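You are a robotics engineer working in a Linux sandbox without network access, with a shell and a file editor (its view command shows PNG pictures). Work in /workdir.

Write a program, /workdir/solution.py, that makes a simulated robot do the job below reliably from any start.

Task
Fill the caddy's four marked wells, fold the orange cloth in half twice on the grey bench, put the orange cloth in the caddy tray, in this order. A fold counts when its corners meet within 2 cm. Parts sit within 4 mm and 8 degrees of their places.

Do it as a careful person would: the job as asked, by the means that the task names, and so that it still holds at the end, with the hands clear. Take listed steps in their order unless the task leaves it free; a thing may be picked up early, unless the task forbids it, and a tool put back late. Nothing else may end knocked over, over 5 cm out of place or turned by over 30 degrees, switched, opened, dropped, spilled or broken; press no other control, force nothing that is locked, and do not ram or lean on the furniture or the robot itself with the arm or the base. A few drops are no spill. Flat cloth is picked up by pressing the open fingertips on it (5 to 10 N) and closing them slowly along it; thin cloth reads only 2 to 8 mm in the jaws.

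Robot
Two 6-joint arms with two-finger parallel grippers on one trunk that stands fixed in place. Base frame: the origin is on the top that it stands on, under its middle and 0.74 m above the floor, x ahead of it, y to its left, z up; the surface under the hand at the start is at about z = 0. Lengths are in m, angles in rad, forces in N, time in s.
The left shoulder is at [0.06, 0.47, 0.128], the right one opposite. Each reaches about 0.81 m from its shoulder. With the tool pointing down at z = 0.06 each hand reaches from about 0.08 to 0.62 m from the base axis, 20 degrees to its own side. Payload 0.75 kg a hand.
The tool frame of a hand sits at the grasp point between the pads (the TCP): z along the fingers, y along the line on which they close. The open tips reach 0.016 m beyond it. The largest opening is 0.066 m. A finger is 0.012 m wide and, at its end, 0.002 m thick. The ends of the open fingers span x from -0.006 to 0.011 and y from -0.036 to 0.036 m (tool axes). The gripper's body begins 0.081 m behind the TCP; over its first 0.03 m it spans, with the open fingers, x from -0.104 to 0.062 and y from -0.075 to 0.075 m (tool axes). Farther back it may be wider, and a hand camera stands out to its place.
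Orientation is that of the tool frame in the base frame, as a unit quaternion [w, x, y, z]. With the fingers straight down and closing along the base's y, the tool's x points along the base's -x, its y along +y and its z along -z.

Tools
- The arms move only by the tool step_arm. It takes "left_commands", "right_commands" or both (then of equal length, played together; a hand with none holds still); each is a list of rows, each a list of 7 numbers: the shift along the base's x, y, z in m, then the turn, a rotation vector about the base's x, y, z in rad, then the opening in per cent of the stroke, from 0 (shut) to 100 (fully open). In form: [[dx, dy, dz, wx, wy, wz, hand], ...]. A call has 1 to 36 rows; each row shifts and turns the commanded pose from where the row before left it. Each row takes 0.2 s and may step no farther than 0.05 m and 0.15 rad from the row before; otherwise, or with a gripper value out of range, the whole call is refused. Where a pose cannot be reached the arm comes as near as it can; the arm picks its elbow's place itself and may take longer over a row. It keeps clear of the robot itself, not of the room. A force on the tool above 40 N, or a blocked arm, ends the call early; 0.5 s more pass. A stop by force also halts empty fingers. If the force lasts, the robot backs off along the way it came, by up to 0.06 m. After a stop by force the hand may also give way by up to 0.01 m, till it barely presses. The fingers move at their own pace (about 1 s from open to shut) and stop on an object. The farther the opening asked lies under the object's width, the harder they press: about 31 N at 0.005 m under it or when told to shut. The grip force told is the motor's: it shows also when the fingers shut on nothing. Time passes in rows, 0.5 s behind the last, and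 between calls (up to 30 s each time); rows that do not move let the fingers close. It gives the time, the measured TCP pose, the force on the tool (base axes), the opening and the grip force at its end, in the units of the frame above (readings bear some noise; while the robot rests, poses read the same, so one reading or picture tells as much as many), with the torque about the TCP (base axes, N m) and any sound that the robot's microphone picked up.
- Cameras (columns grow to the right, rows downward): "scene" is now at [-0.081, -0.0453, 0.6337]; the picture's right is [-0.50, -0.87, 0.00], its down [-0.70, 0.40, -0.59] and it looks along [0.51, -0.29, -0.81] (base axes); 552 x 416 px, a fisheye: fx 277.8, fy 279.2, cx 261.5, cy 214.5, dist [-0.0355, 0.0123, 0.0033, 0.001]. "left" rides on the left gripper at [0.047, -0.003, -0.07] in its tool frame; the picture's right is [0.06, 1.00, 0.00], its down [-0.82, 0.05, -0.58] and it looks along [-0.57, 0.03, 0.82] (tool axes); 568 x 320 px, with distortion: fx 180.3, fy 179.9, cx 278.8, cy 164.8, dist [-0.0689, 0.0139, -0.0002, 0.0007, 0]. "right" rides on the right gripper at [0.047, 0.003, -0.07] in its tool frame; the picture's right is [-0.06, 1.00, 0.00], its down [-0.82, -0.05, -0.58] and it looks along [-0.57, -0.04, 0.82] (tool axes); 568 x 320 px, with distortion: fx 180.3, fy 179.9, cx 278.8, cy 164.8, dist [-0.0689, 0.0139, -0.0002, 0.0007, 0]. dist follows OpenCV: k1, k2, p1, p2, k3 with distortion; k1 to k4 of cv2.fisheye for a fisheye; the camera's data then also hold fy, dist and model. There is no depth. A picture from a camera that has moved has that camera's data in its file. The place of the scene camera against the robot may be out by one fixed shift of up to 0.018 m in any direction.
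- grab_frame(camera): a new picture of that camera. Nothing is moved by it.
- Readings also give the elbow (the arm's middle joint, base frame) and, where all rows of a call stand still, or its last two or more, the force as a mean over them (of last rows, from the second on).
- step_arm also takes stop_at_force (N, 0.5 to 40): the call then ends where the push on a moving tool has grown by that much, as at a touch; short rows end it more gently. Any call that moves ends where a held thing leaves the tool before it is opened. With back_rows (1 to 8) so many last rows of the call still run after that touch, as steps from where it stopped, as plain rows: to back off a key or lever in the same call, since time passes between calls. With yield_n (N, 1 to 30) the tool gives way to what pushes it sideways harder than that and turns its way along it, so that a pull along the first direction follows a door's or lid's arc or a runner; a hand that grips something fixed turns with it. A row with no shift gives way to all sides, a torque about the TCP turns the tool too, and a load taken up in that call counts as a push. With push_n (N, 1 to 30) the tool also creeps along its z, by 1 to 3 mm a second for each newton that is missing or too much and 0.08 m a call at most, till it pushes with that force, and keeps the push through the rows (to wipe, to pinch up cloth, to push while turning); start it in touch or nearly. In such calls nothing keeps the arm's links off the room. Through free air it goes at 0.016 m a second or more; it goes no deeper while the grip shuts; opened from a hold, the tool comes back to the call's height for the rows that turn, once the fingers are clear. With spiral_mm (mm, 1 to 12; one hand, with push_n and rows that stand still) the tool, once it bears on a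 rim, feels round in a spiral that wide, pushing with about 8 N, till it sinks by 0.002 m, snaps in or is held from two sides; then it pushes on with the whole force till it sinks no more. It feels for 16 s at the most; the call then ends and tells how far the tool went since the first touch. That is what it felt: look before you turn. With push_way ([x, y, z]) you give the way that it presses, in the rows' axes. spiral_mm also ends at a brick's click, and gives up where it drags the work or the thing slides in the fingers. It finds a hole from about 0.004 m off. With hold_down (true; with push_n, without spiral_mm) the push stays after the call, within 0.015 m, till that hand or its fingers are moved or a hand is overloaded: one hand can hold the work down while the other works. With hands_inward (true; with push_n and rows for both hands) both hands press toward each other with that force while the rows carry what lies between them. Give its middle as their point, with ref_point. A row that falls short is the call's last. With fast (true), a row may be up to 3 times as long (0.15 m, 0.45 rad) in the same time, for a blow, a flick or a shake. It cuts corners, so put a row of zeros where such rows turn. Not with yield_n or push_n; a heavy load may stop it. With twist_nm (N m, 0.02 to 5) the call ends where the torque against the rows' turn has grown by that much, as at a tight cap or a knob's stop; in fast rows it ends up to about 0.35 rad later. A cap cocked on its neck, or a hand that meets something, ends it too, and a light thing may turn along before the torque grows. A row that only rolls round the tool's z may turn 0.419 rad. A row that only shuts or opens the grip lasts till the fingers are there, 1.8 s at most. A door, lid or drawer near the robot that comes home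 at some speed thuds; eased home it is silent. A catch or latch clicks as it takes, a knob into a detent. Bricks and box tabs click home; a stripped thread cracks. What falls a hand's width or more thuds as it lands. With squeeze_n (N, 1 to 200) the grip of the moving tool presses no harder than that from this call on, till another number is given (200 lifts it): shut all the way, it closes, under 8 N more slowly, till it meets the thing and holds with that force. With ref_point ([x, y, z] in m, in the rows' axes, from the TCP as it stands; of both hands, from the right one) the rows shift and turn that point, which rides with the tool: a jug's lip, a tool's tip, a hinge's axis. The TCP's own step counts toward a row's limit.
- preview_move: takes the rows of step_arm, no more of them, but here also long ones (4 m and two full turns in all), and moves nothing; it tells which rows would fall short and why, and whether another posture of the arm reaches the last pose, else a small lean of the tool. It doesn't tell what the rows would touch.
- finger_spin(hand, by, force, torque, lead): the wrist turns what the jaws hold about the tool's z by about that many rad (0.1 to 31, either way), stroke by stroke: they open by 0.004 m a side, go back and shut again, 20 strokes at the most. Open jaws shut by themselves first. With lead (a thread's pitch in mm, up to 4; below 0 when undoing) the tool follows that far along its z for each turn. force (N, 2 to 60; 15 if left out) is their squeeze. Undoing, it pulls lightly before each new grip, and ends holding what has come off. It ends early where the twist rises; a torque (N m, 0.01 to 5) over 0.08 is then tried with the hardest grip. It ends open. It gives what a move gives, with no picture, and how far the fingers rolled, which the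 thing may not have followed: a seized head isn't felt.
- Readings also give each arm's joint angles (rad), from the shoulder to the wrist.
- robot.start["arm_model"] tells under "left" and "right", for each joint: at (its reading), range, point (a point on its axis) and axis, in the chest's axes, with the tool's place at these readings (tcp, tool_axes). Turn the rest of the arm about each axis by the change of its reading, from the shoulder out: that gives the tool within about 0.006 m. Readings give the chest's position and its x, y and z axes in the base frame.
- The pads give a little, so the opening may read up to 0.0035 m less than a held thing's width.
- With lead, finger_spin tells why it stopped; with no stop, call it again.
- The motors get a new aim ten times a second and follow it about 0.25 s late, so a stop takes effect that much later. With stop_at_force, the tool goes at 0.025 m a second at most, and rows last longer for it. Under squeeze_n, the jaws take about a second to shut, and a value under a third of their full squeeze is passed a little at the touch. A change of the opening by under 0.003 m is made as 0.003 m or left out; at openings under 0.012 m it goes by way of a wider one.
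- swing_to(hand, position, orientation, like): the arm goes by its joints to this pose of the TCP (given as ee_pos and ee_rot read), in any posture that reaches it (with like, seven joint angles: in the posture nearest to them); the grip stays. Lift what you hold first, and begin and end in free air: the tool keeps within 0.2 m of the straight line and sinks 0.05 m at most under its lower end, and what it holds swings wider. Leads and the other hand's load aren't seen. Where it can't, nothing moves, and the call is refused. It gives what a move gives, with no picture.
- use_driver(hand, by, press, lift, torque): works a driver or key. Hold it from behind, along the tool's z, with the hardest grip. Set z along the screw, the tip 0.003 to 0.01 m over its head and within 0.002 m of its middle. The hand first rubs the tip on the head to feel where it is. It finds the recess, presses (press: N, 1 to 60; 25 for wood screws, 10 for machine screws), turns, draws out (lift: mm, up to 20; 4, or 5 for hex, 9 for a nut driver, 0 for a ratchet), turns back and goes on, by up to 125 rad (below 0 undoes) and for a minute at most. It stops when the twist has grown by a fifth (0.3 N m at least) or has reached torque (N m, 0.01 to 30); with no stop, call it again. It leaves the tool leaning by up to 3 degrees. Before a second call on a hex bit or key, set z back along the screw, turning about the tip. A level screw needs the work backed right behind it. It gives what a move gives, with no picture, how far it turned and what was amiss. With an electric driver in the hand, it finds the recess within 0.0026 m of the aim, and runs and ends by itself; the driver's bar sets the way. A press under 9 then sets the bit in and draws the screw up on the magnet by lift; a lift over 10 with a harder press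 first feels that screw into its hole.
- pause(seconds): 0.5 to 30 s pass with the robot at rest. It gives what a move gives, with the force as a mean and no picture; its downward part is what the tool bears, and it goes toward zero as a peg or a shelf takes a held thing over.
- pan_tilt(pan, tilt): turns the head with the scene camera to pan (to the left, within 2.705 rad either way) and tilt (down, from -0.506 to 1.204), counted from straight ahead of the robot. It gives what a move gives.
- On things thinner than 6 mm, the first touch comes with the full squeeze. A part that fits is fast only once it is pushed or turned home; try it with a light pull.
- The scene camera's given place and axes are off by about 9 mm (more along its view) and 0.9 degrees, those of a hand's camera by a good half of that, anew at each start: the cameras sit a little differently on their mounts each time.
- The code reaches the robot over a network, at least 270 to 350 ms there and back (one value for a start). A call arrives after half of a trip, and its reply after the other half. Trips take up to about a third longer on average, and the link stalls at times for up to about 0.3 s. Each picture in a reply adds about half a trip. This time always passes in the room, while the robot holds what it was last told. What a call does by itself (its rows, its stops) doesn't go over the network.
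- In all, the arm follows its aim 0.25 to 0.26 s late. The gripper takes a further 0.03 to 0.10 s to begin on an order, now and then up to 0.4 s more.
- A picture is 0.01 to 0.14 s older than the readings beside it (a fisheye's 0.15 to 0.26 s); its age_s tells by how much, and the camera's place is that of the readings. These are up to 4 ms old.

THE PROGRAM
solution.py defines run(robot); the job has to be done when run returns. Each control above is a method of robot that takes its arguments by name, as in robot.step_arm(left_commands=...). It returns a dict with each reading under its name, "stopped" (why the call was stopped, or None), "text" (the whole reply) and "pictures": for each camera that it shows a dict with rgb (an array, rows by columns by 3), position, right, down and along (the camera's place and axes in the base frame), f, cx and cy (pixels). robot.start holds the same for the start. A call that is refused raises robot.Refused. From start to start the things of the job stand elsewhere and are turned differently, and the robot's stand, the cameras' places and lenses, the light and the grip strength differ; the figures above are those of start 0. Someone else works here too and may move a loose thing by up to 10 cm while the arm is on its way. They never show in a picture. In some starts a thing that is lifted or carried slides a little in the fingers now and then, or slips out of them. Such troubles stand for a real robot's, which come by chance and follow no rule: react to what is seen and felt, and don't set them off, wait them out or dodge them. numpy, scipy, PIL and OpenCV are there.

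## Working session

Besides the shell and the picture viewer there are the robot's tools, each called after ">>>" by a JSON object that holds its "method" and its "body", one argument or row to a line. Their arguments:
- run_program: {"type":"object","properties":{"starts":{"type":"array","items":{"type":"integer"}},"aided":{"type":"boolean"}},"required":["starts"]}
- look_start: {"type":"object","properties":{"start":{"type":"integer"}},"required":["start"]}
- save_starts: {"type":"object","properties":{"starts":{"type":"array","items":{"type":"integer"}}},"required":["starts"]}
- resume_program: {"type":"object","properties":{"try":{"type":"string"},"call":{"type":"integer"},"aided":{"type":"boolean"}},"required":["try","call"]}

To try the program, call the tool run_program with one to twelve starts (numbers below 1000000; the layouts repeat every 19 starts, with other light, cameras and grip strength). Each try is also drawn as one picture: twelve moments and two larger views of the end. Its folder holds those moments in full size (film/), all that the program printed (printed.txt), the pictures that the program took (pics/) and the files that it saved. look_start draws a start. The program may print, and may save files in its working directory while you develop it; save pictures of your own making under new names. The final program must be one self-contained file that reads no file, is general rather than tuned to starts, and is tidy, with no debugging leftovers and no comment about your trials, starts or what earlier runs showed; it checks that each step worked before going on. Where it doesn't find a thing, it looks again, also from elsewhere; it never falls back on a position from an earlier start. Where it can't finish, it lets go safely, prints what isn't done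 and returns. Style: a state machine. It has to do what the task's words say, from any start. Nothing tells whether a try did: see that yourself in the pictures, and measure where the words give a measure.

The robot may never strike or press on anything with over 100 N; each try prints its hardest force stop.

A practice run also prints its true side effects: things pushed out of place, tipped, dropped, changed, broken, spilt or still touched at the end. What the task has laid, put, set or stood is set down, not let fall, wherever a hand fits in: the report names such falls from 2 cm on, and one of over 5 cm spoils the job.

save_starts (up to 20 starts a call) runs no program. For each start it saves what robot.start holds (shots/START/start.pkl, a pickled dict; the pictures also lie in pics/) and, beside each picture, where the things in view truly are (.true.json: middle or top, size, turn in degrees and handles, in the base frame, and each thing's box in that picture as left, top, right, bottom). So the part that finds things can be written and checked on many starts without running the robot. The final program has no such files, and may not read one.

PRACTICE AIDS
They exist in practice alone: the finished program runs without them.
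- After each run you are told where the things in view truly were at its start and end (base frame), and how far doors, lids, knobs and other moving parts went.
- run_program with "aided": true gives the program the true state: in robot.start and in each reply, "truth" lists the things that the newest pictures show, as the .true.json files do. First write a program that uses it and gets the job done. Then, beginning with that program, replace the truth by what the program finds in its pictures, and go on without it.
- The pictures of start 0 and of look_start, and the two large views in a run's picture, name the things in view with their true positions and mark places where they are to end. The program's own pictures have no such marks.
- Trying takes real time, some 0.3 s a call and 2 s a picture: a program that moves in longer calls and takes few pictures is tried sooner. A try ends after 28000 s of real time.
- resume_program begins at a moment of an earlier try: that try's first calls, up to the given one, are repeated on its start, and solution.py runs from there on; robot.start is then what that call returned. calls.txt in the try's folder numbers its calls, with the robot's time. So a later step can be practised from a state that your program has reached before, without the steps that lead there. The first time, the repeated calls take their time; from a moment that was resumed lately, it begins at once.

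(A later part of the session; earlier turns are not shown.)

```bash
cd /workdir; ls; wc -l dev/*.py solution.py; cat dev/build.sh
```

```text
dev
dev_021
dev_026
dev_039
dev_056
dev_062
old
pics
runs
shots
solution.py
start0
tmp
    28 dev/e1.py
    33 dev/e2.py
   116 dev/lib0.py
   230 dev/p1_base.py
   340 dev/p2_vision.py
   208 dev/p3_arms.py
    68 dev/p4_parts.py
   191 dev/p5_cloth.py
    46 dev/p7_dbg.py
   433 dev/p8_job.py
   588 dev/p9_fold.py
    30 dev/x_air.py
    53 dev/x_c.py
    42 dev/x_cr.py
    67 dev/x_d.py
    15 dev/x_drop.py
    65 dev/x_edge.py
    54 dev/x_fast.py
    87 dev/x_flip.py
   223 dev/x_fold.py
    36 dev/x_iron.py
    26 dev/x_lay.py
    61 dev/x_mid.py
    48 dev/x_mid2.py
    48 dev/x_one.py
    42 dev/x_one2.py
    46 dev/x_one3.py
    31 dev/x_p2.py
    63 dev/x_pinch.py
    56 dev/x_rel.py
     9 dev/x_res.py
   112 dev/x_scoop.py
    47 dev/x_two.py
  2114 solution.py
  5656 total
#!/bin/bash
# build.sh [final]
cd /workdir
if [ "$1" = final ]; then for f in dev/p[1-9]_*.py; do case $f in *dbg*) continue;; esac; grep -v '  #D$' $f; [ $f != dev/p8_job.py ] && echo; done > solution.py
else for f in dev/p[1-9]_*.py $1; do cat $f; echo; done > solution.py; fi
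python -c "import solution" && wc -l solution.py
```

```bash
cd /workdir; cat dev/p9_fold.py
```

```text
# ---------------------------------------------------------------- the cloth's part of the job

AHEAD, LEFT = way(0.0), way(np.pi / 2)
NEAR, MIDDLE, FAR = 0.15, 0.365, 0.62       # along the lane in which the cloth is worked
# Ways of the fingertips that hold the cloth, as distance from the lane's middle and height: to hang it up, to lay
# its lower half down, to come back over that half, and to lay all of it down.
HANG = ((-0.175, 0.31), (-0.175, 0.29))
TRAIL = ((-0.175, 0.27), (-0.115, 0.24), (-0.025, 0.215), (0.075, 0.125), (0.115, 0.11))
RETURN = ((0.075, 0.125), (0.03, 0.095), (0.005, 0.05))
SPREAD = ((0.175, 0.31), (0.175, 0.27), (0.055, 0.22), (-0.085, 0.07), (-0.122, 0.04), (-0.13, 0.015))
STOW = ((-0.12, 0.042), (-0.03, 0.04), (0.05, 0.025), (0.05, 0.014))     # the same from the tray's middle
CLOSING = np.linspace(JAWS, 0.0, 9)[1:]     # the openings of a pinch, row by row
CLOTH_TRIES = 24
DIP = 0.06                                  # the tilt of the jaws that keeps the outer fingertip on the bench

# The way of the hand that folds the strip: the share of its course, its height and the share of its pitch.
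FLIP = ((0.15, 0.056, 0.0), (0.31, 0.088, 0.15), (0.52, 0.1, 0.4), (0.76, 0.085, 0.75), (0.92, 0.055, 1.0))
GATHER = 0.004                              # how far a pinch draws a corner in
SHORT, LOW = 0.026, 0.015                   # the fingertips let go that far short of the lower corners, and that low
HIGH = 0.04                                 # they take aim at a height where they do not drag the lower half along
SPINE_BITE = 0.04                           # the width of the folded cloth that is gathered to carry it
UNROLL = 0.028                              # the same for the strip's end

Hold = namedtuple("Hold", "origin along span")      # both hands hold an edge; the cloth lay farther along the track
Flip = namedtuple("Flip", "origin along inset")     # the left hand holds the strip's end
Lead = namedtuple("Lead", "edge goal facing depth")     # to bring the edge of a folded cloth to a goal, facing a way


class Job(Wells):

    def __init__(self, robot):
        super().__init__(robot)
        self.tilts = {hand: [] for hand in HANDS}
        self.drift = np.zeros(3)        # where the hands find the cloth against where the scene camera has it
        self.lane = None
        self.outline = self.plans = self.lead = self.hold = self.flip = self.insets = self.targets = None
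        self.way_back = None            # the state that lays the held cloth down again after a setback
        self.creases = []               # for each fold made, the way that its crease faces
        self.drags = []                 # from where to where corners have been dragged since the cloth was lifted

    # ------------------------------------------------------------ seeing the cloth

    def see_cloth(self):
        """Takes the cloth's outline from the scene camera, and finds the strip of bench that has most room for it."""
        view = self.overview()
        self.map_clutter(view, but_cloth=True)
        view.free = ~np.any([part.cover(view, pose, 0.01) for part, pose in self.parts.items()], 0)
        view.origin = view.origin + self.drift
        self.outline = Outline(view, np.array([0.36, 0.12, 0.0]), 0.36, 0.002)
        show(self.outline, self.outline.corners(), name="s")  #D
        self.clutter[:, :2] += self.drift[:2]
        self.correct_caddy()
        obstacles = self.obstacles()
        beside = obstacles[(obstacles[:, 0] > 0.15) & (obstacles[:, 0] < 0.54)]
        ys = np.arange(0.0, 0.17, 0.005)
        room = (np.abs(beside[:, 1] - ys[:, None]) - beside[:, 2]).min(1)
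        self.lane = ys[np.argmax(np.minimum(room, 0.2) - 0.01 * ys)]
        log("lane", self.lane, room.max(), self.drift)  #D

    def see_corner(self, hand, corner, reach, merge=0.0):
        """The corner as a hand's camera shows it, within reach of where it was expected. Tips that near are merged."""
        outline = Outline(self.arms.look(hand), corner.tip, 0.11, 0.001)
        found = outline.corners(0.035) if corner.score > VAGUE else [
            corner._replace(tip=point) for point in outline.points[outline.seen]]
        found = [c for c in found if np.linalg.norm(c.tip - corner.tip) < reach and c.inward @ corner.inward > 0.7]
        show(outline, found[:3], [corner.tip], "h")  #D
        if not found:
            raise Setback("the cloth's corner is not where it was")
        best = max(found, key=lambda c: c.score - np.linalg.norm(c.tip - corner.tip) / reach)
        return best._replace(tip=np.mean([c.tip for c in found if np.linalg.norm(c.tip - best.tip) <= merge], 0))

    def sight(self, plans):
        """Looks at each hand's corner from two heights. How the corner seems to shift tells how the hand truly leans."""
        arms, sighted = self.arms, {}
        self.reach_for({hand: (pinch_at(plan)[0] + 0.1 * plan.axes[:, 2] / plan.axes[2, 2], plan.axes)
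                        for hand, plan in plans.items()}, STROKE)
        far = {hand: plan._replace(corner=self.see_corner(hand, plan.corner, 0.05)) for hand, plan in plans.items()}
        heights = {hand: arms.pose[hand][0][2] for hand in plans}
        arms.move({hand: [(pinch_at(plan)[0] + 0.025 * UP, plan.axes)] for hand, plan in far.items()}, 0.025, 1.0)
        for hand, (cost, before, axes) in far.items():
            corner = self.see_corner(hand, before, 0.02)
            slope = (before.tip - corner.tip) / (heights[hand] - arms.pose[hand][0][2])
            across = axes[:, 1] @ turn(outward(hand, corner.tip) * UP)
            if min(before.score, corner.score) > 0.4 and np.linalg.norm(slope) < 0.15:
                self.tilts[hand].append((across, slope @ axes[:, 1]))
            tilt = self.tilt(hand, corner.tip, axes)
            log("corner", hand, round(before.score, 2), round(corner.score, 2), corner.tip, "off", (1000 * (corner.tip - plans[hand].corner.tip)).round(), "vis %.1f used %.1f" % (np.degrees(slope @ axes[:, 1]), np.degrees(tilt @ axes[:, 1])), "true", near_truth(corner.tip))  #D
            corner = corner._replace(tip=corner.tip - 0.025 * tilt)
            sighted[hand] = Pinch(cost, corner, turn(np.cross(tilt, UP)) @ axes)
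        self.drift += 0.5 * np.mean([sighted[hand].corner.tip - plans[hand].corner.tip for hand in plans], 0)
        return sighted

    def tilt(self, hand, point, axes):
        """How a hand truly leans along the line of its jaws, from its sightings; later ones count more."""
        rows = np.array([np.r_[across[:2], slope] for across, slope in self.tilts[hand]]).reshape(-1, 3)
        rows = np.vstack([rows * 0.7 ** np.arange(len(rows))[::-1, None], 0.15 * np.eye(2, 3)])
        across = axes[:, 1] @ turn(outward(hand, point) * UP)
        return np.linalg.lstsq(rows[:, :2], rows[:, 2], rcond=None)[0] @ across[:2] * axes[:, 1]

    def see_targets(self, guesses, reach):
        """Finds the corners of the lower half, for the held ones to meet; tells whether they were seen."""
        try:
            self.targets = {hand: self.see_corner(hand, guess._replace(score=1.0), reach, 0.026)
                            for hand, guess in guesses.items()}
        except Setback:
            log("LOWER unseen")  #D
            return False
        log("LOWER", [(round(c.score, 2), c.tip, near_truth(c.tip)) for c in self.targets.values()])  #D
        return True

    # ------------------------------------------------------------ handling the cloth

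    def reach_for(self, goals, opening):
        """Takes each hand, its jaws that far open, to a pose over whatever stands between."""
        paths = {}
        for hand, goal in goals.items():
            self.arms.opening[hand] = opening
            poses = route(hand, self.arms.pose[hand], goal, hand_points(STROKE), self.obstacles())
            paths[hand] = poses + poses[-1:] * (4 - len(poses))
        self.arms.move(paths, 0.045)

    def slide(self, paths, force):
        """Presses the fingertips on the cloth at each path's first pose and draws it along through the others."""
        arms = self.arms
        arms.move({hand: [(poses[0][0] + 0.009 * UP, poses[0][1])] for hand, poses in paths.items()}, 0.02, 1.0)
        arms.touch(paths, force)
        arms.move({hand: [(level(point, arms.aim[hand][0][2]), axes) for point, axes in poses[1:]]
                   for hand, poses in paths.items()}, 0.015, 0.0, push_n=force, push_way=[0, 0, -1])
        arms.aim.update({hand: arms.pose[hand] for hand in paths})
        arms.shift({hand: 0.08 * UP for hand in paths}, 0.03)

    def pat(self, poses):
        """Presses the shut fingers on the cloth for a moment, which flattens the kink that a pinch has left."""
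        arms = self.arms
        arms.opening.update({hand: 0.004 for hand in poses})
        arms.move({hand: [(tcp + height * UP, axes) for height in (0.04, 0.04, 0.04, 0.008)]
                   for hand, (tcp, axes) in poses.items()}, 0.02, 1.0)
        arms.touch(poses, 4)
        arms.shift({hand: 0.05 * UP for hand in poses}, 0.03)
        T("pat")  #D

    def pinch(self, poses, advances):
        """Gathers the cloth between the fingertips, while each hand advances by so much."""
        arms = self.arms
        goals = {hand: tcp + 0.007 * UP for hand, (tcp, _) in poses.items()}
        arms.opening.update({hand: JAWS for hand in poses})
        arms.move({hand: [(goals[hand], axes)] for hand, (_, axes) in poses.items()}, 0.01, 1.0)
        arms.settle(goals, np.zeros(3), np.array([0.003, 0.003, 0.006]))
        arms.touch(poses, 7)
        for hand in poses: log("touch", hand, (1000 * (arms.pose[hand][0] - poses[hand][0]) @ poses[hand][1]).round(1))  #D
        for _ in range(4):
            ramp = CLOSING[CLOSING < max(0.004, min(map(arms.gap, poses)) - 0.003)]
            try:
                arms.press({hand: ramp for hand in poses}, 7, shifts={
                    hand: np.tile(advance / len(CLOSING), (len(ramp), 1)) for hand, advance in advances.items()})
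                break
            except Setback:
                pass
        for hand in poses: log("closed", hand, (1000 * (arms.pose[hand][0] - poses[hand][0]) @ poses[hand][1]).round(1), arms.gap(hand))  #D

    def pinch_edge(self):
        """Pinches both ends of the planned edge and peels it off the bench; gives the pinches and their spots."""
        arms, plans = self.arms, self.sight(self.plans)
        T("before")  #D
        self.pinch({hand: pinch_at(plan) for hand, plan in plans.items()},
                   {hand: JAWS / 2 * sweep_of(plan) for hand, plan in plans.items()})
        spots = {hand: level(arms.point(hand, TIP)) for hand in HANDS}
        self.insets = {hand: (spots[hand] - plan.corner.tip) @ facing(plan.axes) - GATHER for hand, plan in plans.items()}
        arms.shift({hand: 0.035 * UP + 0.02 * sweep_of(plan) for hand, plan in plans.items()}, 0.015)
        T("peeled"); log("PINCH", round(1000 * np.linalg.norm(spots["left"] - spots["right"])), self.insets, [round(p.corner.score, 2) for p in plans.values()])  #D
        try:
            self.check_hold(HANDS)
        except Setback:
            arms.shift({hand: -0.016 * UP - 0.03 * sweep_of(plan) for hand, plan in plans.items()}, 0.01)
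            self.let_go({hand: -sweep_of(plan) for hand, plan in plans.items()})
            raise
        return plans, spots["left"], spots["right"]

    def check_hold(self, hands):
        for hand in hands: log("HOLD", hand, self.arms.gap(hand), self.arms.squeeze(hand), near_truth(self.arms.point(hand, TIP)))  #D
        if not all(self.arms.gap(hand) > 0.0006 and self.arms.squeeze(hand) > 2.5 for hand in hands):
            raise Setback("the cloth is not in the fingers")

    def check_bare(self):
        """Looks whether a layer has stayed behind where the strip's end was taken up."""
        view, (origin, along, inset) = self.arms.look("left"), self.flip
        snap(view, "w")  #D
        spots = view.project([origin + a * along + b * np.cross(along, UP)
                              for a, b in product(np.linspace(-0.035, 0.0, 8), np.linspace(0.0, inset, 9))])
        log("BARE", view.holds(view.mask("orange") & view.free, spots).mean(), view.holds(view.free, spots).mean())  #D
        if view.holds(view.mask("orange") & view.free, spots).mean() > 0.1:
            self.tries["layer"] += 1
            raise Setback("a layer of the cloth has stayed behind")

    def carry_edge(self, stations, step, **options):
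        """Takes the edge that both hands hold along its track, through stations of distance and height."""
        origin, along, span = self.hold
        poses = [abreast(origin + distance * along + height * UP, along, span) for distance, height in stations]
        self.arms.move({hand: [pose[hand] for pose in poses] for hand in HANDS}, step, **options)

    def lower_edge(self, stations):
        """Takes the held edge through these stations and exactly to the last."""
        self.carry_edge(stations, 0.01, trust=1.0)
        self.arms.settle({hand: self.arms.aim[hand][0] for hand in HANDS}, np.zeros(3), np.array([0.002, 0.002, 0.003]))
        T("down"); log("  tips", [self.arms.point(h, TIP) for h in HANDS], [self.arms.gap(h) for h in HANDS])  #D

    def let_go(self, outs):
        """Opens each pinch toward the cloth's edge, which unrolls from the fingers, and lifts the hands."""
        self.way_back = None
        self.arms.work_jaws({hand: np.linspace(0.01, JAWS, 6) for hand in outs},
                            {hand: np.tile(JAWS / 12 * out, (6, 1)) for hand, out in outs.items()})
        T("opened")  #D
        self.arms.shift({hand: 0.06 * UP for hand in outs}, 0.03)

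    # ------------------------------------------------------------ deciding what the cloth needs

    def survey_cloth(self):
        self.tries["cloth"] += 1
        self.see_cloth()
        log("AREA", round(self.outline.area / SIDE ** 2, 2), len(self.creases), [(round(s.flaw), round(1000 * s.span)) for s in self.outline.sides()], [(round(float(e.flaw), 1), round(np.degrees(bearing(e.out)))) for e in self.outline.hems(9)[:2]]); T("survey")  #D
        while self.creases and not self.outline.is_folded(len(self.creases)):
            log("UNDONE")  #D
            self.creases.pop()
        if self.tries["cloth"] > CLOTH_TRIES or self.tries["setback"] >= SETBACKS:
            return None
        return (self.judge_open, self.judge_strip, self.judge_square)[len(self.creases)]

    def judge_open(self):
        """A cloth that shows a whole side is taken up by it. Any other is dragged, or lifted by a part of a side."""
        dragged = len(self.drags) >= (1 if self.tries["lift"] else 3)
        for edge in self.outline.hems() + (self.outline.stretches()[:3] if dragged else []):
            self.plans = pinch_pair(edge, self.obstacles())
            if self.plans:
                log("PAIR", round(edge.flaw, 1), round(1000 * edge.span), round(np.degrees(bearing(edge.out))), [(round(p.cost, 1), round(np.degrees(bearing(facing(p.axes)))), round(np.degrees(lean_of(p.axes)))) for p in self.plans.values()])  #D
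< truncated lines 235-320 >
...lf face down, and looks whether its corners have come to lie flat."""
        arms, along, guesses = self.arms, self.hold.along, {}
        self.tries["lay"] += 1
        self.carry_edge(HANG, 0.035, rest=6)
        self.check_hold(HANDS)
        T("hang")  #D
        self.carry_edge(TRAIL + RETURN, 0.02)
        T("short")  #D
        self.check_hold(HANDS)
        for hand in HANDS:
            tip, inside = level(arms.point(hand, TIP)), facing(arms.pose[hand][1])
            guesses[hand] = Corner(1.0, tip - 0.07 * along - self.insets[hand] * inside, unit(inside + along))
        return self.close_fold if self.see_targets(guesses, 0.06) and self.lies_flat() else self.lay_again

    def lies_flat(self):
        """Whether the lower corners are the ends of a whole side. Each new lift makes the cloth's edges rougher."""
        left, right = self.targets.values()
        return (abs(np.linalg.norm(left.tip - right.tip) - SIDE) < min(0.009 + 0.003 * self.tries["lift"], 0.025)
                and min(left.score, right.score) > 0.35 / self.tries["lift"])

    def lay_again(self):
        self.carry_edge(RETURN[::-1], 0.03)
        return self.lay_half if self.tries["lay"] < 3 else self.spread_cloth

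    def aim_fold(self):
        """The hold that lays the held corners on those of the lower half."""
        left, right = (corner.tip for corner in self.targets.values())
        across = unit(left - right)
        middle = (left + right + (self.insets["right"] - self.insets["left"]) * across) / 2
        return Hold(middle, np.cross(across, UP) * np.sign(self.hold.along[0]), self.hold.span)

    def close_fold(self):
        """Lowers the held corners onto the others, looking at these once more from close by, and lets go."""
        track, self.hold = self.hold, self.aim_fold()
        self.lower_edge([(SHORT + 0.004, HIGH)])
        if not self.see_targets(self.targets, 0.025):
            self.hold = track
            return self.lay_again
        origin, along, span = self.hold = self.aim_fold()
        self.lower_edge([(SHORT, HIGH), (SHORT, LOW)])
        self.let_go({hand: -along for hand in HANDS})
        self.creases.append(along)
        T("FOLD1")  #D
        self.pat(abreast(origin + 0.022 * along, along, span))
        T("FOLD1p")  #D
        for h in HANDS: snap(self.arms.look(h), "w")  #D
        return self.survey_cloth

    def carry_end(self, stations):
        """Takes the strip's held end through stations on its way to the other end."""
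        origin, along, _ = self.flip
        course = (SIDE - BITE - UNROLL) * along
        self.arms.move({"left": [flip_pose(origin + share * course + height * UP, along, pitch * PITCH)
                                 for share, height, pitch in stations]}, 0.02)

    def lift_strip(self):
        """Takes the strip up by both layers of its far end. The outer fingertip dips, to catch the lower layer."""
        arms, hand, end = self.arms, "left", self.lead.edge
        along, inside = -end.out, np.cross(end.out, UP)
        _, corner, axes = self.sight({hand: Pinch(0.0, end.right, flip_pose(end.middle, along)[1])})[hand]
        axes = turn(-(DIP + 0.025 * self.tries["layer"]) * inside) @ axes
        T("before")  #D
        self.pinch({hand: (corner.tip + FLIP_INSET * inside + (BITE - JAWS / 2) * along - axes @ TIP, axes)},
                   {hand: JAWS / 2 * along})
        spot = level(arms.point(hand, TIP))
        self.flip, self.way_back = Flip(spot, along, (spot - corner.tip) @ inside), self.lay_strip
        T("pinched"); log("PINCH", self.flip, (spot - corner.tip) @ along)  #D
        self.carry_end(FLIP[:3])
        T("up")  #D
        self.check_hold([hand])
        self.check_bare()
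        return self.fold_strip

    def lay_strip(self):
        """Takes the strip's end back to where it lay."""
        self.carry_end(FLIP[1::-1] + ((0.0, 0.03, 0.0), (-0.04, LOW, 0.0)))
        self.let_go({"left": -self.flip.along})
        return self.survey_cloth

    def fold_strip(self):
        """Lowers the held end just short of the other end, and strokes it forward out of the fingers."""
        arms, hand, (origin, along, inset) = self.arms, "left", self.flip
        inside = np.cross(UP, along)
        self.carry_end(FLIP[3:])
        self.check_hold([hand])
        guess = Corner(1.0, origin + (SIDE - BITE) * along - inset * inside, unit(inside - along))
        for reach, height in ((0.05, HIGH), (0.02, HIGH), (None, 0.018)):
            if reach:
                guess = self.see_corner(hand, guess, reach, 0.026)
                log("LOWER", guess.score, guess.tip, near_truth(guess.tip))  #D
            goal = guess.tip - UNROLL * along + inset * inside + height * UP
            arms.move({hand: [flip_pose(goal, along, PITCH)]}, 0.01, 1.0)
            arms.settle({hand: goal}, TIP, np.array([0.002, 0.002, 0.003]))
            T("down"); log("  tips", arms.point(hand, TIP), goal)  #D
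        self.way_back = None
        snap(arms.look(hand), "w")  #D
        apart_up = np.sin(PITCH) * UP - np.cos(PITCH) * along
        arms.work_jaws({hand: [0.01, 0.02]}, {hand: np.tile(0.005 * apart_up, (2, 1))})
        T("opened")  #D
        arms.shift({hand: 0.06 * along - 0.006 * UP}, 0.01)
        T("wiped"); log("  tips", arms.point(hand, TIP))  #D
        arms.shift({hand: 0.04 * UP}, 0.03)
        self.creases.append(-along)
        for depth in (0.03, 0.014):
            self.pat({hand: flip_pose(guess.tip + depth * (inside - along), along, PITCH)})
        T("FOLD2")  #D
        snap(arms.look(hand), "w")  #D
        if V.get("stop"): return None  #D
        return self.survey_cloth

    # ------------------------------------------------------------ moving the folded cloth

    def course(self):
        """The places of the folded cloth's middle and the ways that its leading edge faces, from here to the goal."""
        edge, goal, facing_there, depth = self.lead
        angle, shares = np.clip(wrap(bearing(facing_there) - bearing(edge.out)), -1.9, 1.9), np.linspace(0, 1, 7)
        begin, end = edge.middle - depth / 2 * edge.out, goal - depth / 2 * facing_there
        log("TURN", round(np.degrees(angle)), begin, end)  #D
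        self.creases = [turn(angle * UP) @ crease for crease in self.creases]
        return begin + np.outer(shares ** 1.5, end - begin), np.array([turn(s * angle * UP) @ edge.out for s in shares])

    def press_path(self, hand, spots, outs):
        """The cost and poses of the best way for a hand to press on these spots, its jaws along these directions."""
        obstacles, options = self.obstacles(), []
        for flip, lean in product((np.pi / 2, -np.pi / 2), (0.0, 0.3, -0.3, 0.55, -0.55)):
            poses, costs = [], []
            for spot, out in zip(spots, outs):
                axes = tool_axes(bearing(out) + flip, lean)
                axes = turn(np.cross(self.tilt(hand, spot, axes), UP)) @ axes
                leant = within_reach(hand, spot - axes @ TIP, axes, 0.575)[1]
                poses.append((spot - leant @ TIP, leant))
                costs.append(min(room_cost(hand, *poses[-1], obstacles), 20) + 10 * np.linalg.norm(turn_between(axes, leant)))
            wraps = np.abs(np.diff([spin_of(hand, pose) for pose in poses])).max() > 3
            options.append((max(costs) + np.mean(costs) + 2 * lean ** 2 + 50 * wraps, poses))
        return min(options, key=first)

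    def shove(self, paths, opening, force):
        self.reach_for({hand: (poses[0][0] + 0.06 * UP, poses[0][1]) for hand, poses in paths.items()}, opening)
        self.slide(paths, force)

    def turn_strip(self):
        """Presses on the strip near both ends, and slides and turns it as a whole, keeping it taut."""
        (spots, outs), options = self.course(), []
        arms = np.linspace(0.092, 0.096, len(outs))[:, None] * outs
        for side in (1, -1):
            (left, right) = self.press_path("left", spots + side * arms, outs), self.press_path("right", spots - side * arms, outs)
            crossed = (side * outs[:, 1]).min() < -0.45 or not all(map(apart, left[1], right[1]))
            options.append((left[0] + right[0] + 50 * crossed, {"left": left[1], "right": right[1]}))
        log("  costs", [round(o[0], 1) for o in options])  #D
        self.shove(min(options, key=first)[1], 0.004, 6)
        return self.survey_cloth

    def turn_square(self):
        """Presses the open fingers on the middle of the folded cloth, and slides and turns it as a whole."""
        spots, outs = self.course()
        cost, poses, hand = min(((*self.press_path(hand, spots, outs), hand) for hand in HANDS), key=first)
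        log("  cost", hand, round(cost, 1))  #D
        self.shove({hand: poses}, STROKE, 8)
        return self.survey_cloth

    def spine_pose(self, point, out):
        """The right hand's pose with the fingertips at a point and the jaws about along a direction, clear of the parts."""
        obstacles, options = self.obstacles(), []
        for skew, lean in product((0.0, 0.2, 0.4), (0.0, 0.15, 0.3, 0.45, 0.6)):
            axes = tool_axes(bearing(out) + np.pi / 2 + skew, lean)
            axes = within_reach("right", point - axes @ TIP, axes, 0.57)[1]
            cost = min(room_cost("right", point - axes @ TIP, axes, obstacles[obstacles[:, 3] > 0.03]), 20)
            options.append((cost + 2 * lean ** 2 + 10 * skew ** 2 + 100 * axes[2, 1] ** 2, axes))
        cost, axes = min(options, key=first)
        log("  spine", round(cost, 1), round(np.degrees(lean_of(axes))), round(np.degrees(axes[2, 1])))  #D
        return point - axes @ TIP, axes

    def take_square(self):
        """Pinches the folded cloth by the middle of its spine."""
        arms, hand, edge = self.arms, "right", self.lead.edge
        tcp, axes = self.spine_pose(edge.middle, edge.out)
        self.reach_for({hand: (tcp + 0.08 * axes[:, 2] / axes[2, 2], axes)}, STROKE)
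        outline = Outline(arms.look(hand), edge.middle, 0.16, 0.001)
        show(outline, outline.corners(), [edge.middle], "h")  #D
        offsets = outline.points[outline.seen] - edge.middle
        spine = offsets[(np.abs(np.cross(edge.out, offsets)[:, 2]) < 0.03) & (np.abs(offsets @ edge.out) < 0.05)]
        if len(spine) < 10:
            raise Setback("the folded cloth is not where it was")
        spot = edge.middle + (np.median(spine @ edge.out) + JAWS / 2 - SPINE_BITE) * edge.out
        axes = turn(np.cross(self.tilt(hand, spot, axes), UP)) @ axes
        T("before")  #D
        self.pinch({hand: (spot - axes @ TIP, axes)}, {hand: -JAWS / 2 * edge.out})
        arms.shift({hand: 0.03 * UP}, 0.015)
        T("pinched"); snap(arms.look(hand), "w")  #D
        self.check_hold([hand])
        return self.stow_cloth

    def stow_cloth(self):
        """Draws the cloth over the tray's wall and sets it down beyond the middle, so that its tail comes in too."""
        arms, hand, pull = self.arms, "right", self.lead.facing
        tray = level(self.caddy.at(Caddy.TRAY))
        log("CARRY", tray, pull)  #D
        for distance, height in STOW:
            arms.move({hand: [self.spine_pose(tray + distance * pull + height * UP, pull)]}, 0.012, 1.0)
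            T("carry")  #D
        snap(arms.look(hand), "w")  #D
        arms.work_jaws({hand: [0.01, 0.018, 0.026]}, {hand: np.tile(0.004 * pull, (3, 1))})
        arms.shift({hand: 0.12 * UP}, 0.03)
        T("STOWED")  #D
        return self.check_tray

    def check_tray(self):
        """From above, a cloth that lies in the tray has the caddy all round it. Any other is slid farther in."""
        arms, hand, tray = self.arms, "right", level(self.caddy.at(Caddy.TRAY))
        self.tries["tray"] += 1
        self.reach_for({hand: (tray + 0.17 * UP - 0.07 * AHEAD, tool_axes(0.0))}, STROKE)
        view = arms.look(hand)
        view.free &= ~np.any([part.cover(view, pose, 0.012) for part, pose in self.parts.items()], 0)
        outline = Outline(view, tray, 0.2, 0.001)
        snap(view, "w")  #D
        around = outline.points + 0.006 * unit(np.cross(np.roll(outline.points, -3, 0) - np.roll(outline.points, 3, 0), UP))
        outside = around[outline.seen & view.holds(view.mask("white") & view.free, view.project(around))]
        log("TRAY", len(outside), outline.seen.mean().round(2), round(outline.area / SIDE ** 2, 2), outline.middle - tray, truth("caddy tray"), truth() and truth()["centre"]); T("END")  #D
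        self.stowed = len(outside) < 4 and np.linalg.norm(outline.middle - tray) < 0.05
        if np.linalg.norm(outline.middle - tray) > 0.1:
            self.tries["tray"] = 0
            return self.survey_cloth
        if self.stowed or self.tries["tray"] > 3:
            return self.survey
        inward = unit(outline.middle - outside.mean(0)) if len(outside) else unit(tray - outline.middle)
        spots = [outline.middle + distance * inward + 0.006 * UP for distance in (0.01, 0.03)]
        self.shove({hand: [self.spine_pose(spot, self.lead.facing) for spot in spots]}, 0.02, 4)
        return self.check_tray

    # ------------------------------------------------------------ setbacks

    def free_cloth(self):
        """Lays down whatever of the cloth is still held, and lets go."""
        arms, way_back, self.way_back = self.arms, self.way_back, None
        if way_back:
            return way_back
        shut = [hand for hand in HANDS if arms.opening[hand] == 0]
        if shut:
            arms.move({hand: [(level(arms.pose[hand][0], 0.04), arms.pose[hand][1])] for hand in shut}, 0.02)
            arms.grip({hand: 0.03 for hand in shut}, 3)
        arms.shift({hand: 0.06 * UP for hand in HANDS}, 0.03)
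        return self.check_tray if self.tries["tray"] else self.survey_cloth

    def report(self):
        """Prints what is left undone."""
        undone = [f"the {part.name} is not in its well" for part in PARTS if part not in self.seated]
        undone += ["the cloth is not folded twice"] * (len(self.creases) < 2)
        undone += ["the cloth is not in the tray"] * (not self.stowed)
        print("Not done: " + "; ".join(undone) if undone else "Done.")

    def run(self, state=None):
        state = state or self.survey
        began = time.time()  #D
        while state and self.tries["setback"] < SETBACKS + 5:
            if time.time() - began > V.get("cap", 2300) and state == self.survey_cloth: break  #D
            log("== STATE", state.__name__, self.arms.reply["t"], self.move and self.move.part.name)  #D
            try:
                state = state()
            except (Setback, self.arms.robot.Refused) as setback:
                log("SETBACK", setback)  #D
                self.tries["setback"] += 1
                state = self.free_cloth if self.tries["cloth"] and self.held is None else self.recover
        T("LAST")  #D
        self.report()


def run(robot):
    robot = Spy(robot)  #D
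    Job(robot).run()
```

```bash
cd /workdir; sed -n 230,325p dev/p9_fold.py
```

```text
        dragged = len(self.drags) >= (1 if self.tries["lift"] else 3)
        for edge in self.outline.hems() + (self.outline.stretches()[:3] if dragged else []):
            self.plans = pinch_pair(edge, self.obstacles())
            if self.plans:
                log("PAIR", round(edge.flaw, 1), round(1000 * edge.span), round(np.degrees(bearing(edge.out))), [(round(p.cost, 1), round(np.degrees(bearing(facing(p.axes)))), round(np.degrees(lean_of(p.axes)))) for p in self.plans.values()])  #D
                return self.lift_cloth
        return self.drag_cloth

    def judge_strip(self):
        """The strip is folded toward the robot, with the first crease on the right."""
        sides, obstacles = self.outline.sides(), self.obstacles()
        end = max(sides, key=lambda side: side.out @ np.cross(UP, self.creases[0]))
        along = unit(sides[[side is end for side in sides].index(True) - 2].middle - end.middle)
        self.lead = Lead(end._replace(out=-along), None, AHEAD, SIDE)
        log("ENDCOST", flip_cost(end.middle, along, obstacles), end.middle, along)  #D
        if along[0] < -0.85 and flip_cost(end.middle, along, obstacles) < 3:
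            return self.lift_strip
        goals = np.array([[x, self.lane + y, 0.0] for y in (0.03, 0.06, 0.09) for x in np.arange(0.4, 0.6, 0.01)])
        costs = np.minimum([flip_cost(goal, -AHEAD, obstacles) for goal in goals], 10).reshape(3, -1)
        self.lead = self.lead._replace(goal=goals[gaussian_filter1d(costs, 2.0, mode="constant", cval=10).argmin()])
        return self.turn_strip

    def judge_square(self):
        """The folded cloth is brought up beside the tray, with its spine, the first crease, ahead."""
        edge = max(self.outline.sides(), key=lambda side: side.out @ self.creases[0])
        pull = way(self.caddy.yaw) * -np.sign(self.caddy.axes[1, 0])
        self.lead = Lead(edge, level(self.caddy.at(Caddy.TRAY)) - 0.17 * pull, pull, SIDE / 2)
        ready = edge.out @ pull > 0.95 and np.linalg.norm(edge.middle - self.lead.goal) < 0.04
        return self.take_square if ready else self.turn_square

    # ------------------------------------------------------------ opening the cloth

    def drag_cloth(self):
        """Drags a corner along the bench to an end of the lane, which draws the cloth open."""
        arms, hand, middle, options = self.arms, "left", self.outline.middle, []
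        ends = [corner.tip for hem in self.outline.hems() for corner in (hem.left, hem.right)]
        for corner, far in product(self.outline.corners(), (False, True)):
            goal = np.array([FAR, self.lane, 0.0] if far else [NEAR, min(self.lane, 0.06), 0.0])
            gain = np.linalg.norm(goal - middle) - np.linalg.norm(corner.tip - middle)
            out = unit(corner.tip - middle) @ unit(goal - middle)
            useful = not self.drags if far else any(np.allclose(corner.tip, end) for end in ends)
            repeats = sum(np.linalg.norm(np.r_[corner.tip, goal] - drag) < 0.05 for drag in self.drags)
            cost = 2 * (1 - out) ** 2 - 5 * corner.score - 50 * min(gain, 0.15) - 4 * useful + 4 * repeats
            cost += 20 * (np.linalg.norm(goal - corner.tip) < (0.18 if far else 0.05))
            options.append((cost, corner, goal))
        _, corner, goal = min(options, key=first)
        self.drags.append(np.r_[corner.tip, goal])
        log("DRAG", round(corner.score, 2), corner.tip, goal)  #D
        plan = Pinch(0.0, corner, tool_axes(outward(hand, corner.tip)))
        try:
            plan = self.sight({hand: plan})[hand]
        except Setback:
            pass
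        spot = plan.corner.tip + 0.018 * plan.corner.inward - plan.axes @ TIP
        arms.opening[hand] = 0.004
        arms.move({hand: [(spot + 0.05 * UP, plan.axes)]}, 0.02, 1.0, rest=4)
        self.slide({hand: [(spot, plan.axes), (goal, plan.axes)]}, 5)
        return self.survey_cloth

    def lift_cloth(self):
        """Takes the open cloth up by an edge and draws that taut. Only a whole side will do for the fold."""
        self.tries["lift"] += 1
        self.drags = []
        plans, left, right = self.pinch_edge()
        span, most = np.linalg.norm(left - right), SIDE - sum(self.insets.values()) - 0.003
        score = min(plan.corner.score for plan in plans.values())
        ripples = 0.0 if score <= VAGUE or span < most - 0.06 else 0.03 if score > 0.3 else 0.012
        sense = np.sign(np.cross(sweep_of(plans["left"]), left - right)[2])
        self.raise_edge(Hold(level([MIDDLE, self.lane]), sense * AHEAD, min(span + ripples, most)),
                        (left + right) / 2 + 0.06 * sweep_of(plans["left"]))
        whole = ripples and span + ripples > most - 0.004 * self.tries["lift"]
        return self.lay_half if whole else self.spread_cloth

    def raise_edge(self, hold, place):
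        """Brings the held edge over the lane, near a place."""
        self.hold, self.way_back, self.tries["lay"] = hold, self.spread_cloth, 0
        self.carry_edge([(np.clip((place - hold.origin) @ hold.along, -0.14, 0.1), 0.18)], 0.025)

    def spread_cloth(self):
        """Lays all of the hanging cloth down again."""
        come = (self.arms.point("left", TIP) - self.hold.origin) @ self.hold.along
        self.carry_edge([(come, 0.2), SPREAD[0]], 0.035, rest=6)
        self.carry_edge(SPREAD[1:-2], 0.02)
        self.lower_edge(SPREAD[-2:])
        self.let_go({hand: -self.hold.along for hand in HANDS})
        return self.survey_cloth

    # ------------------------------------------------------------ folding

    def lay_half(self):
        """Lays the hanging cloth's lower half face down, and looks whether its corners have come to lie flat."""
        arms, along, guesses = self.arms, self.hold.along, {}
        self.tries["lay"] += 1
        self.carry_edge(HANG, 0.035, rest=6)
        self.check_hold(HANDS)
        T("hang")  #D
```

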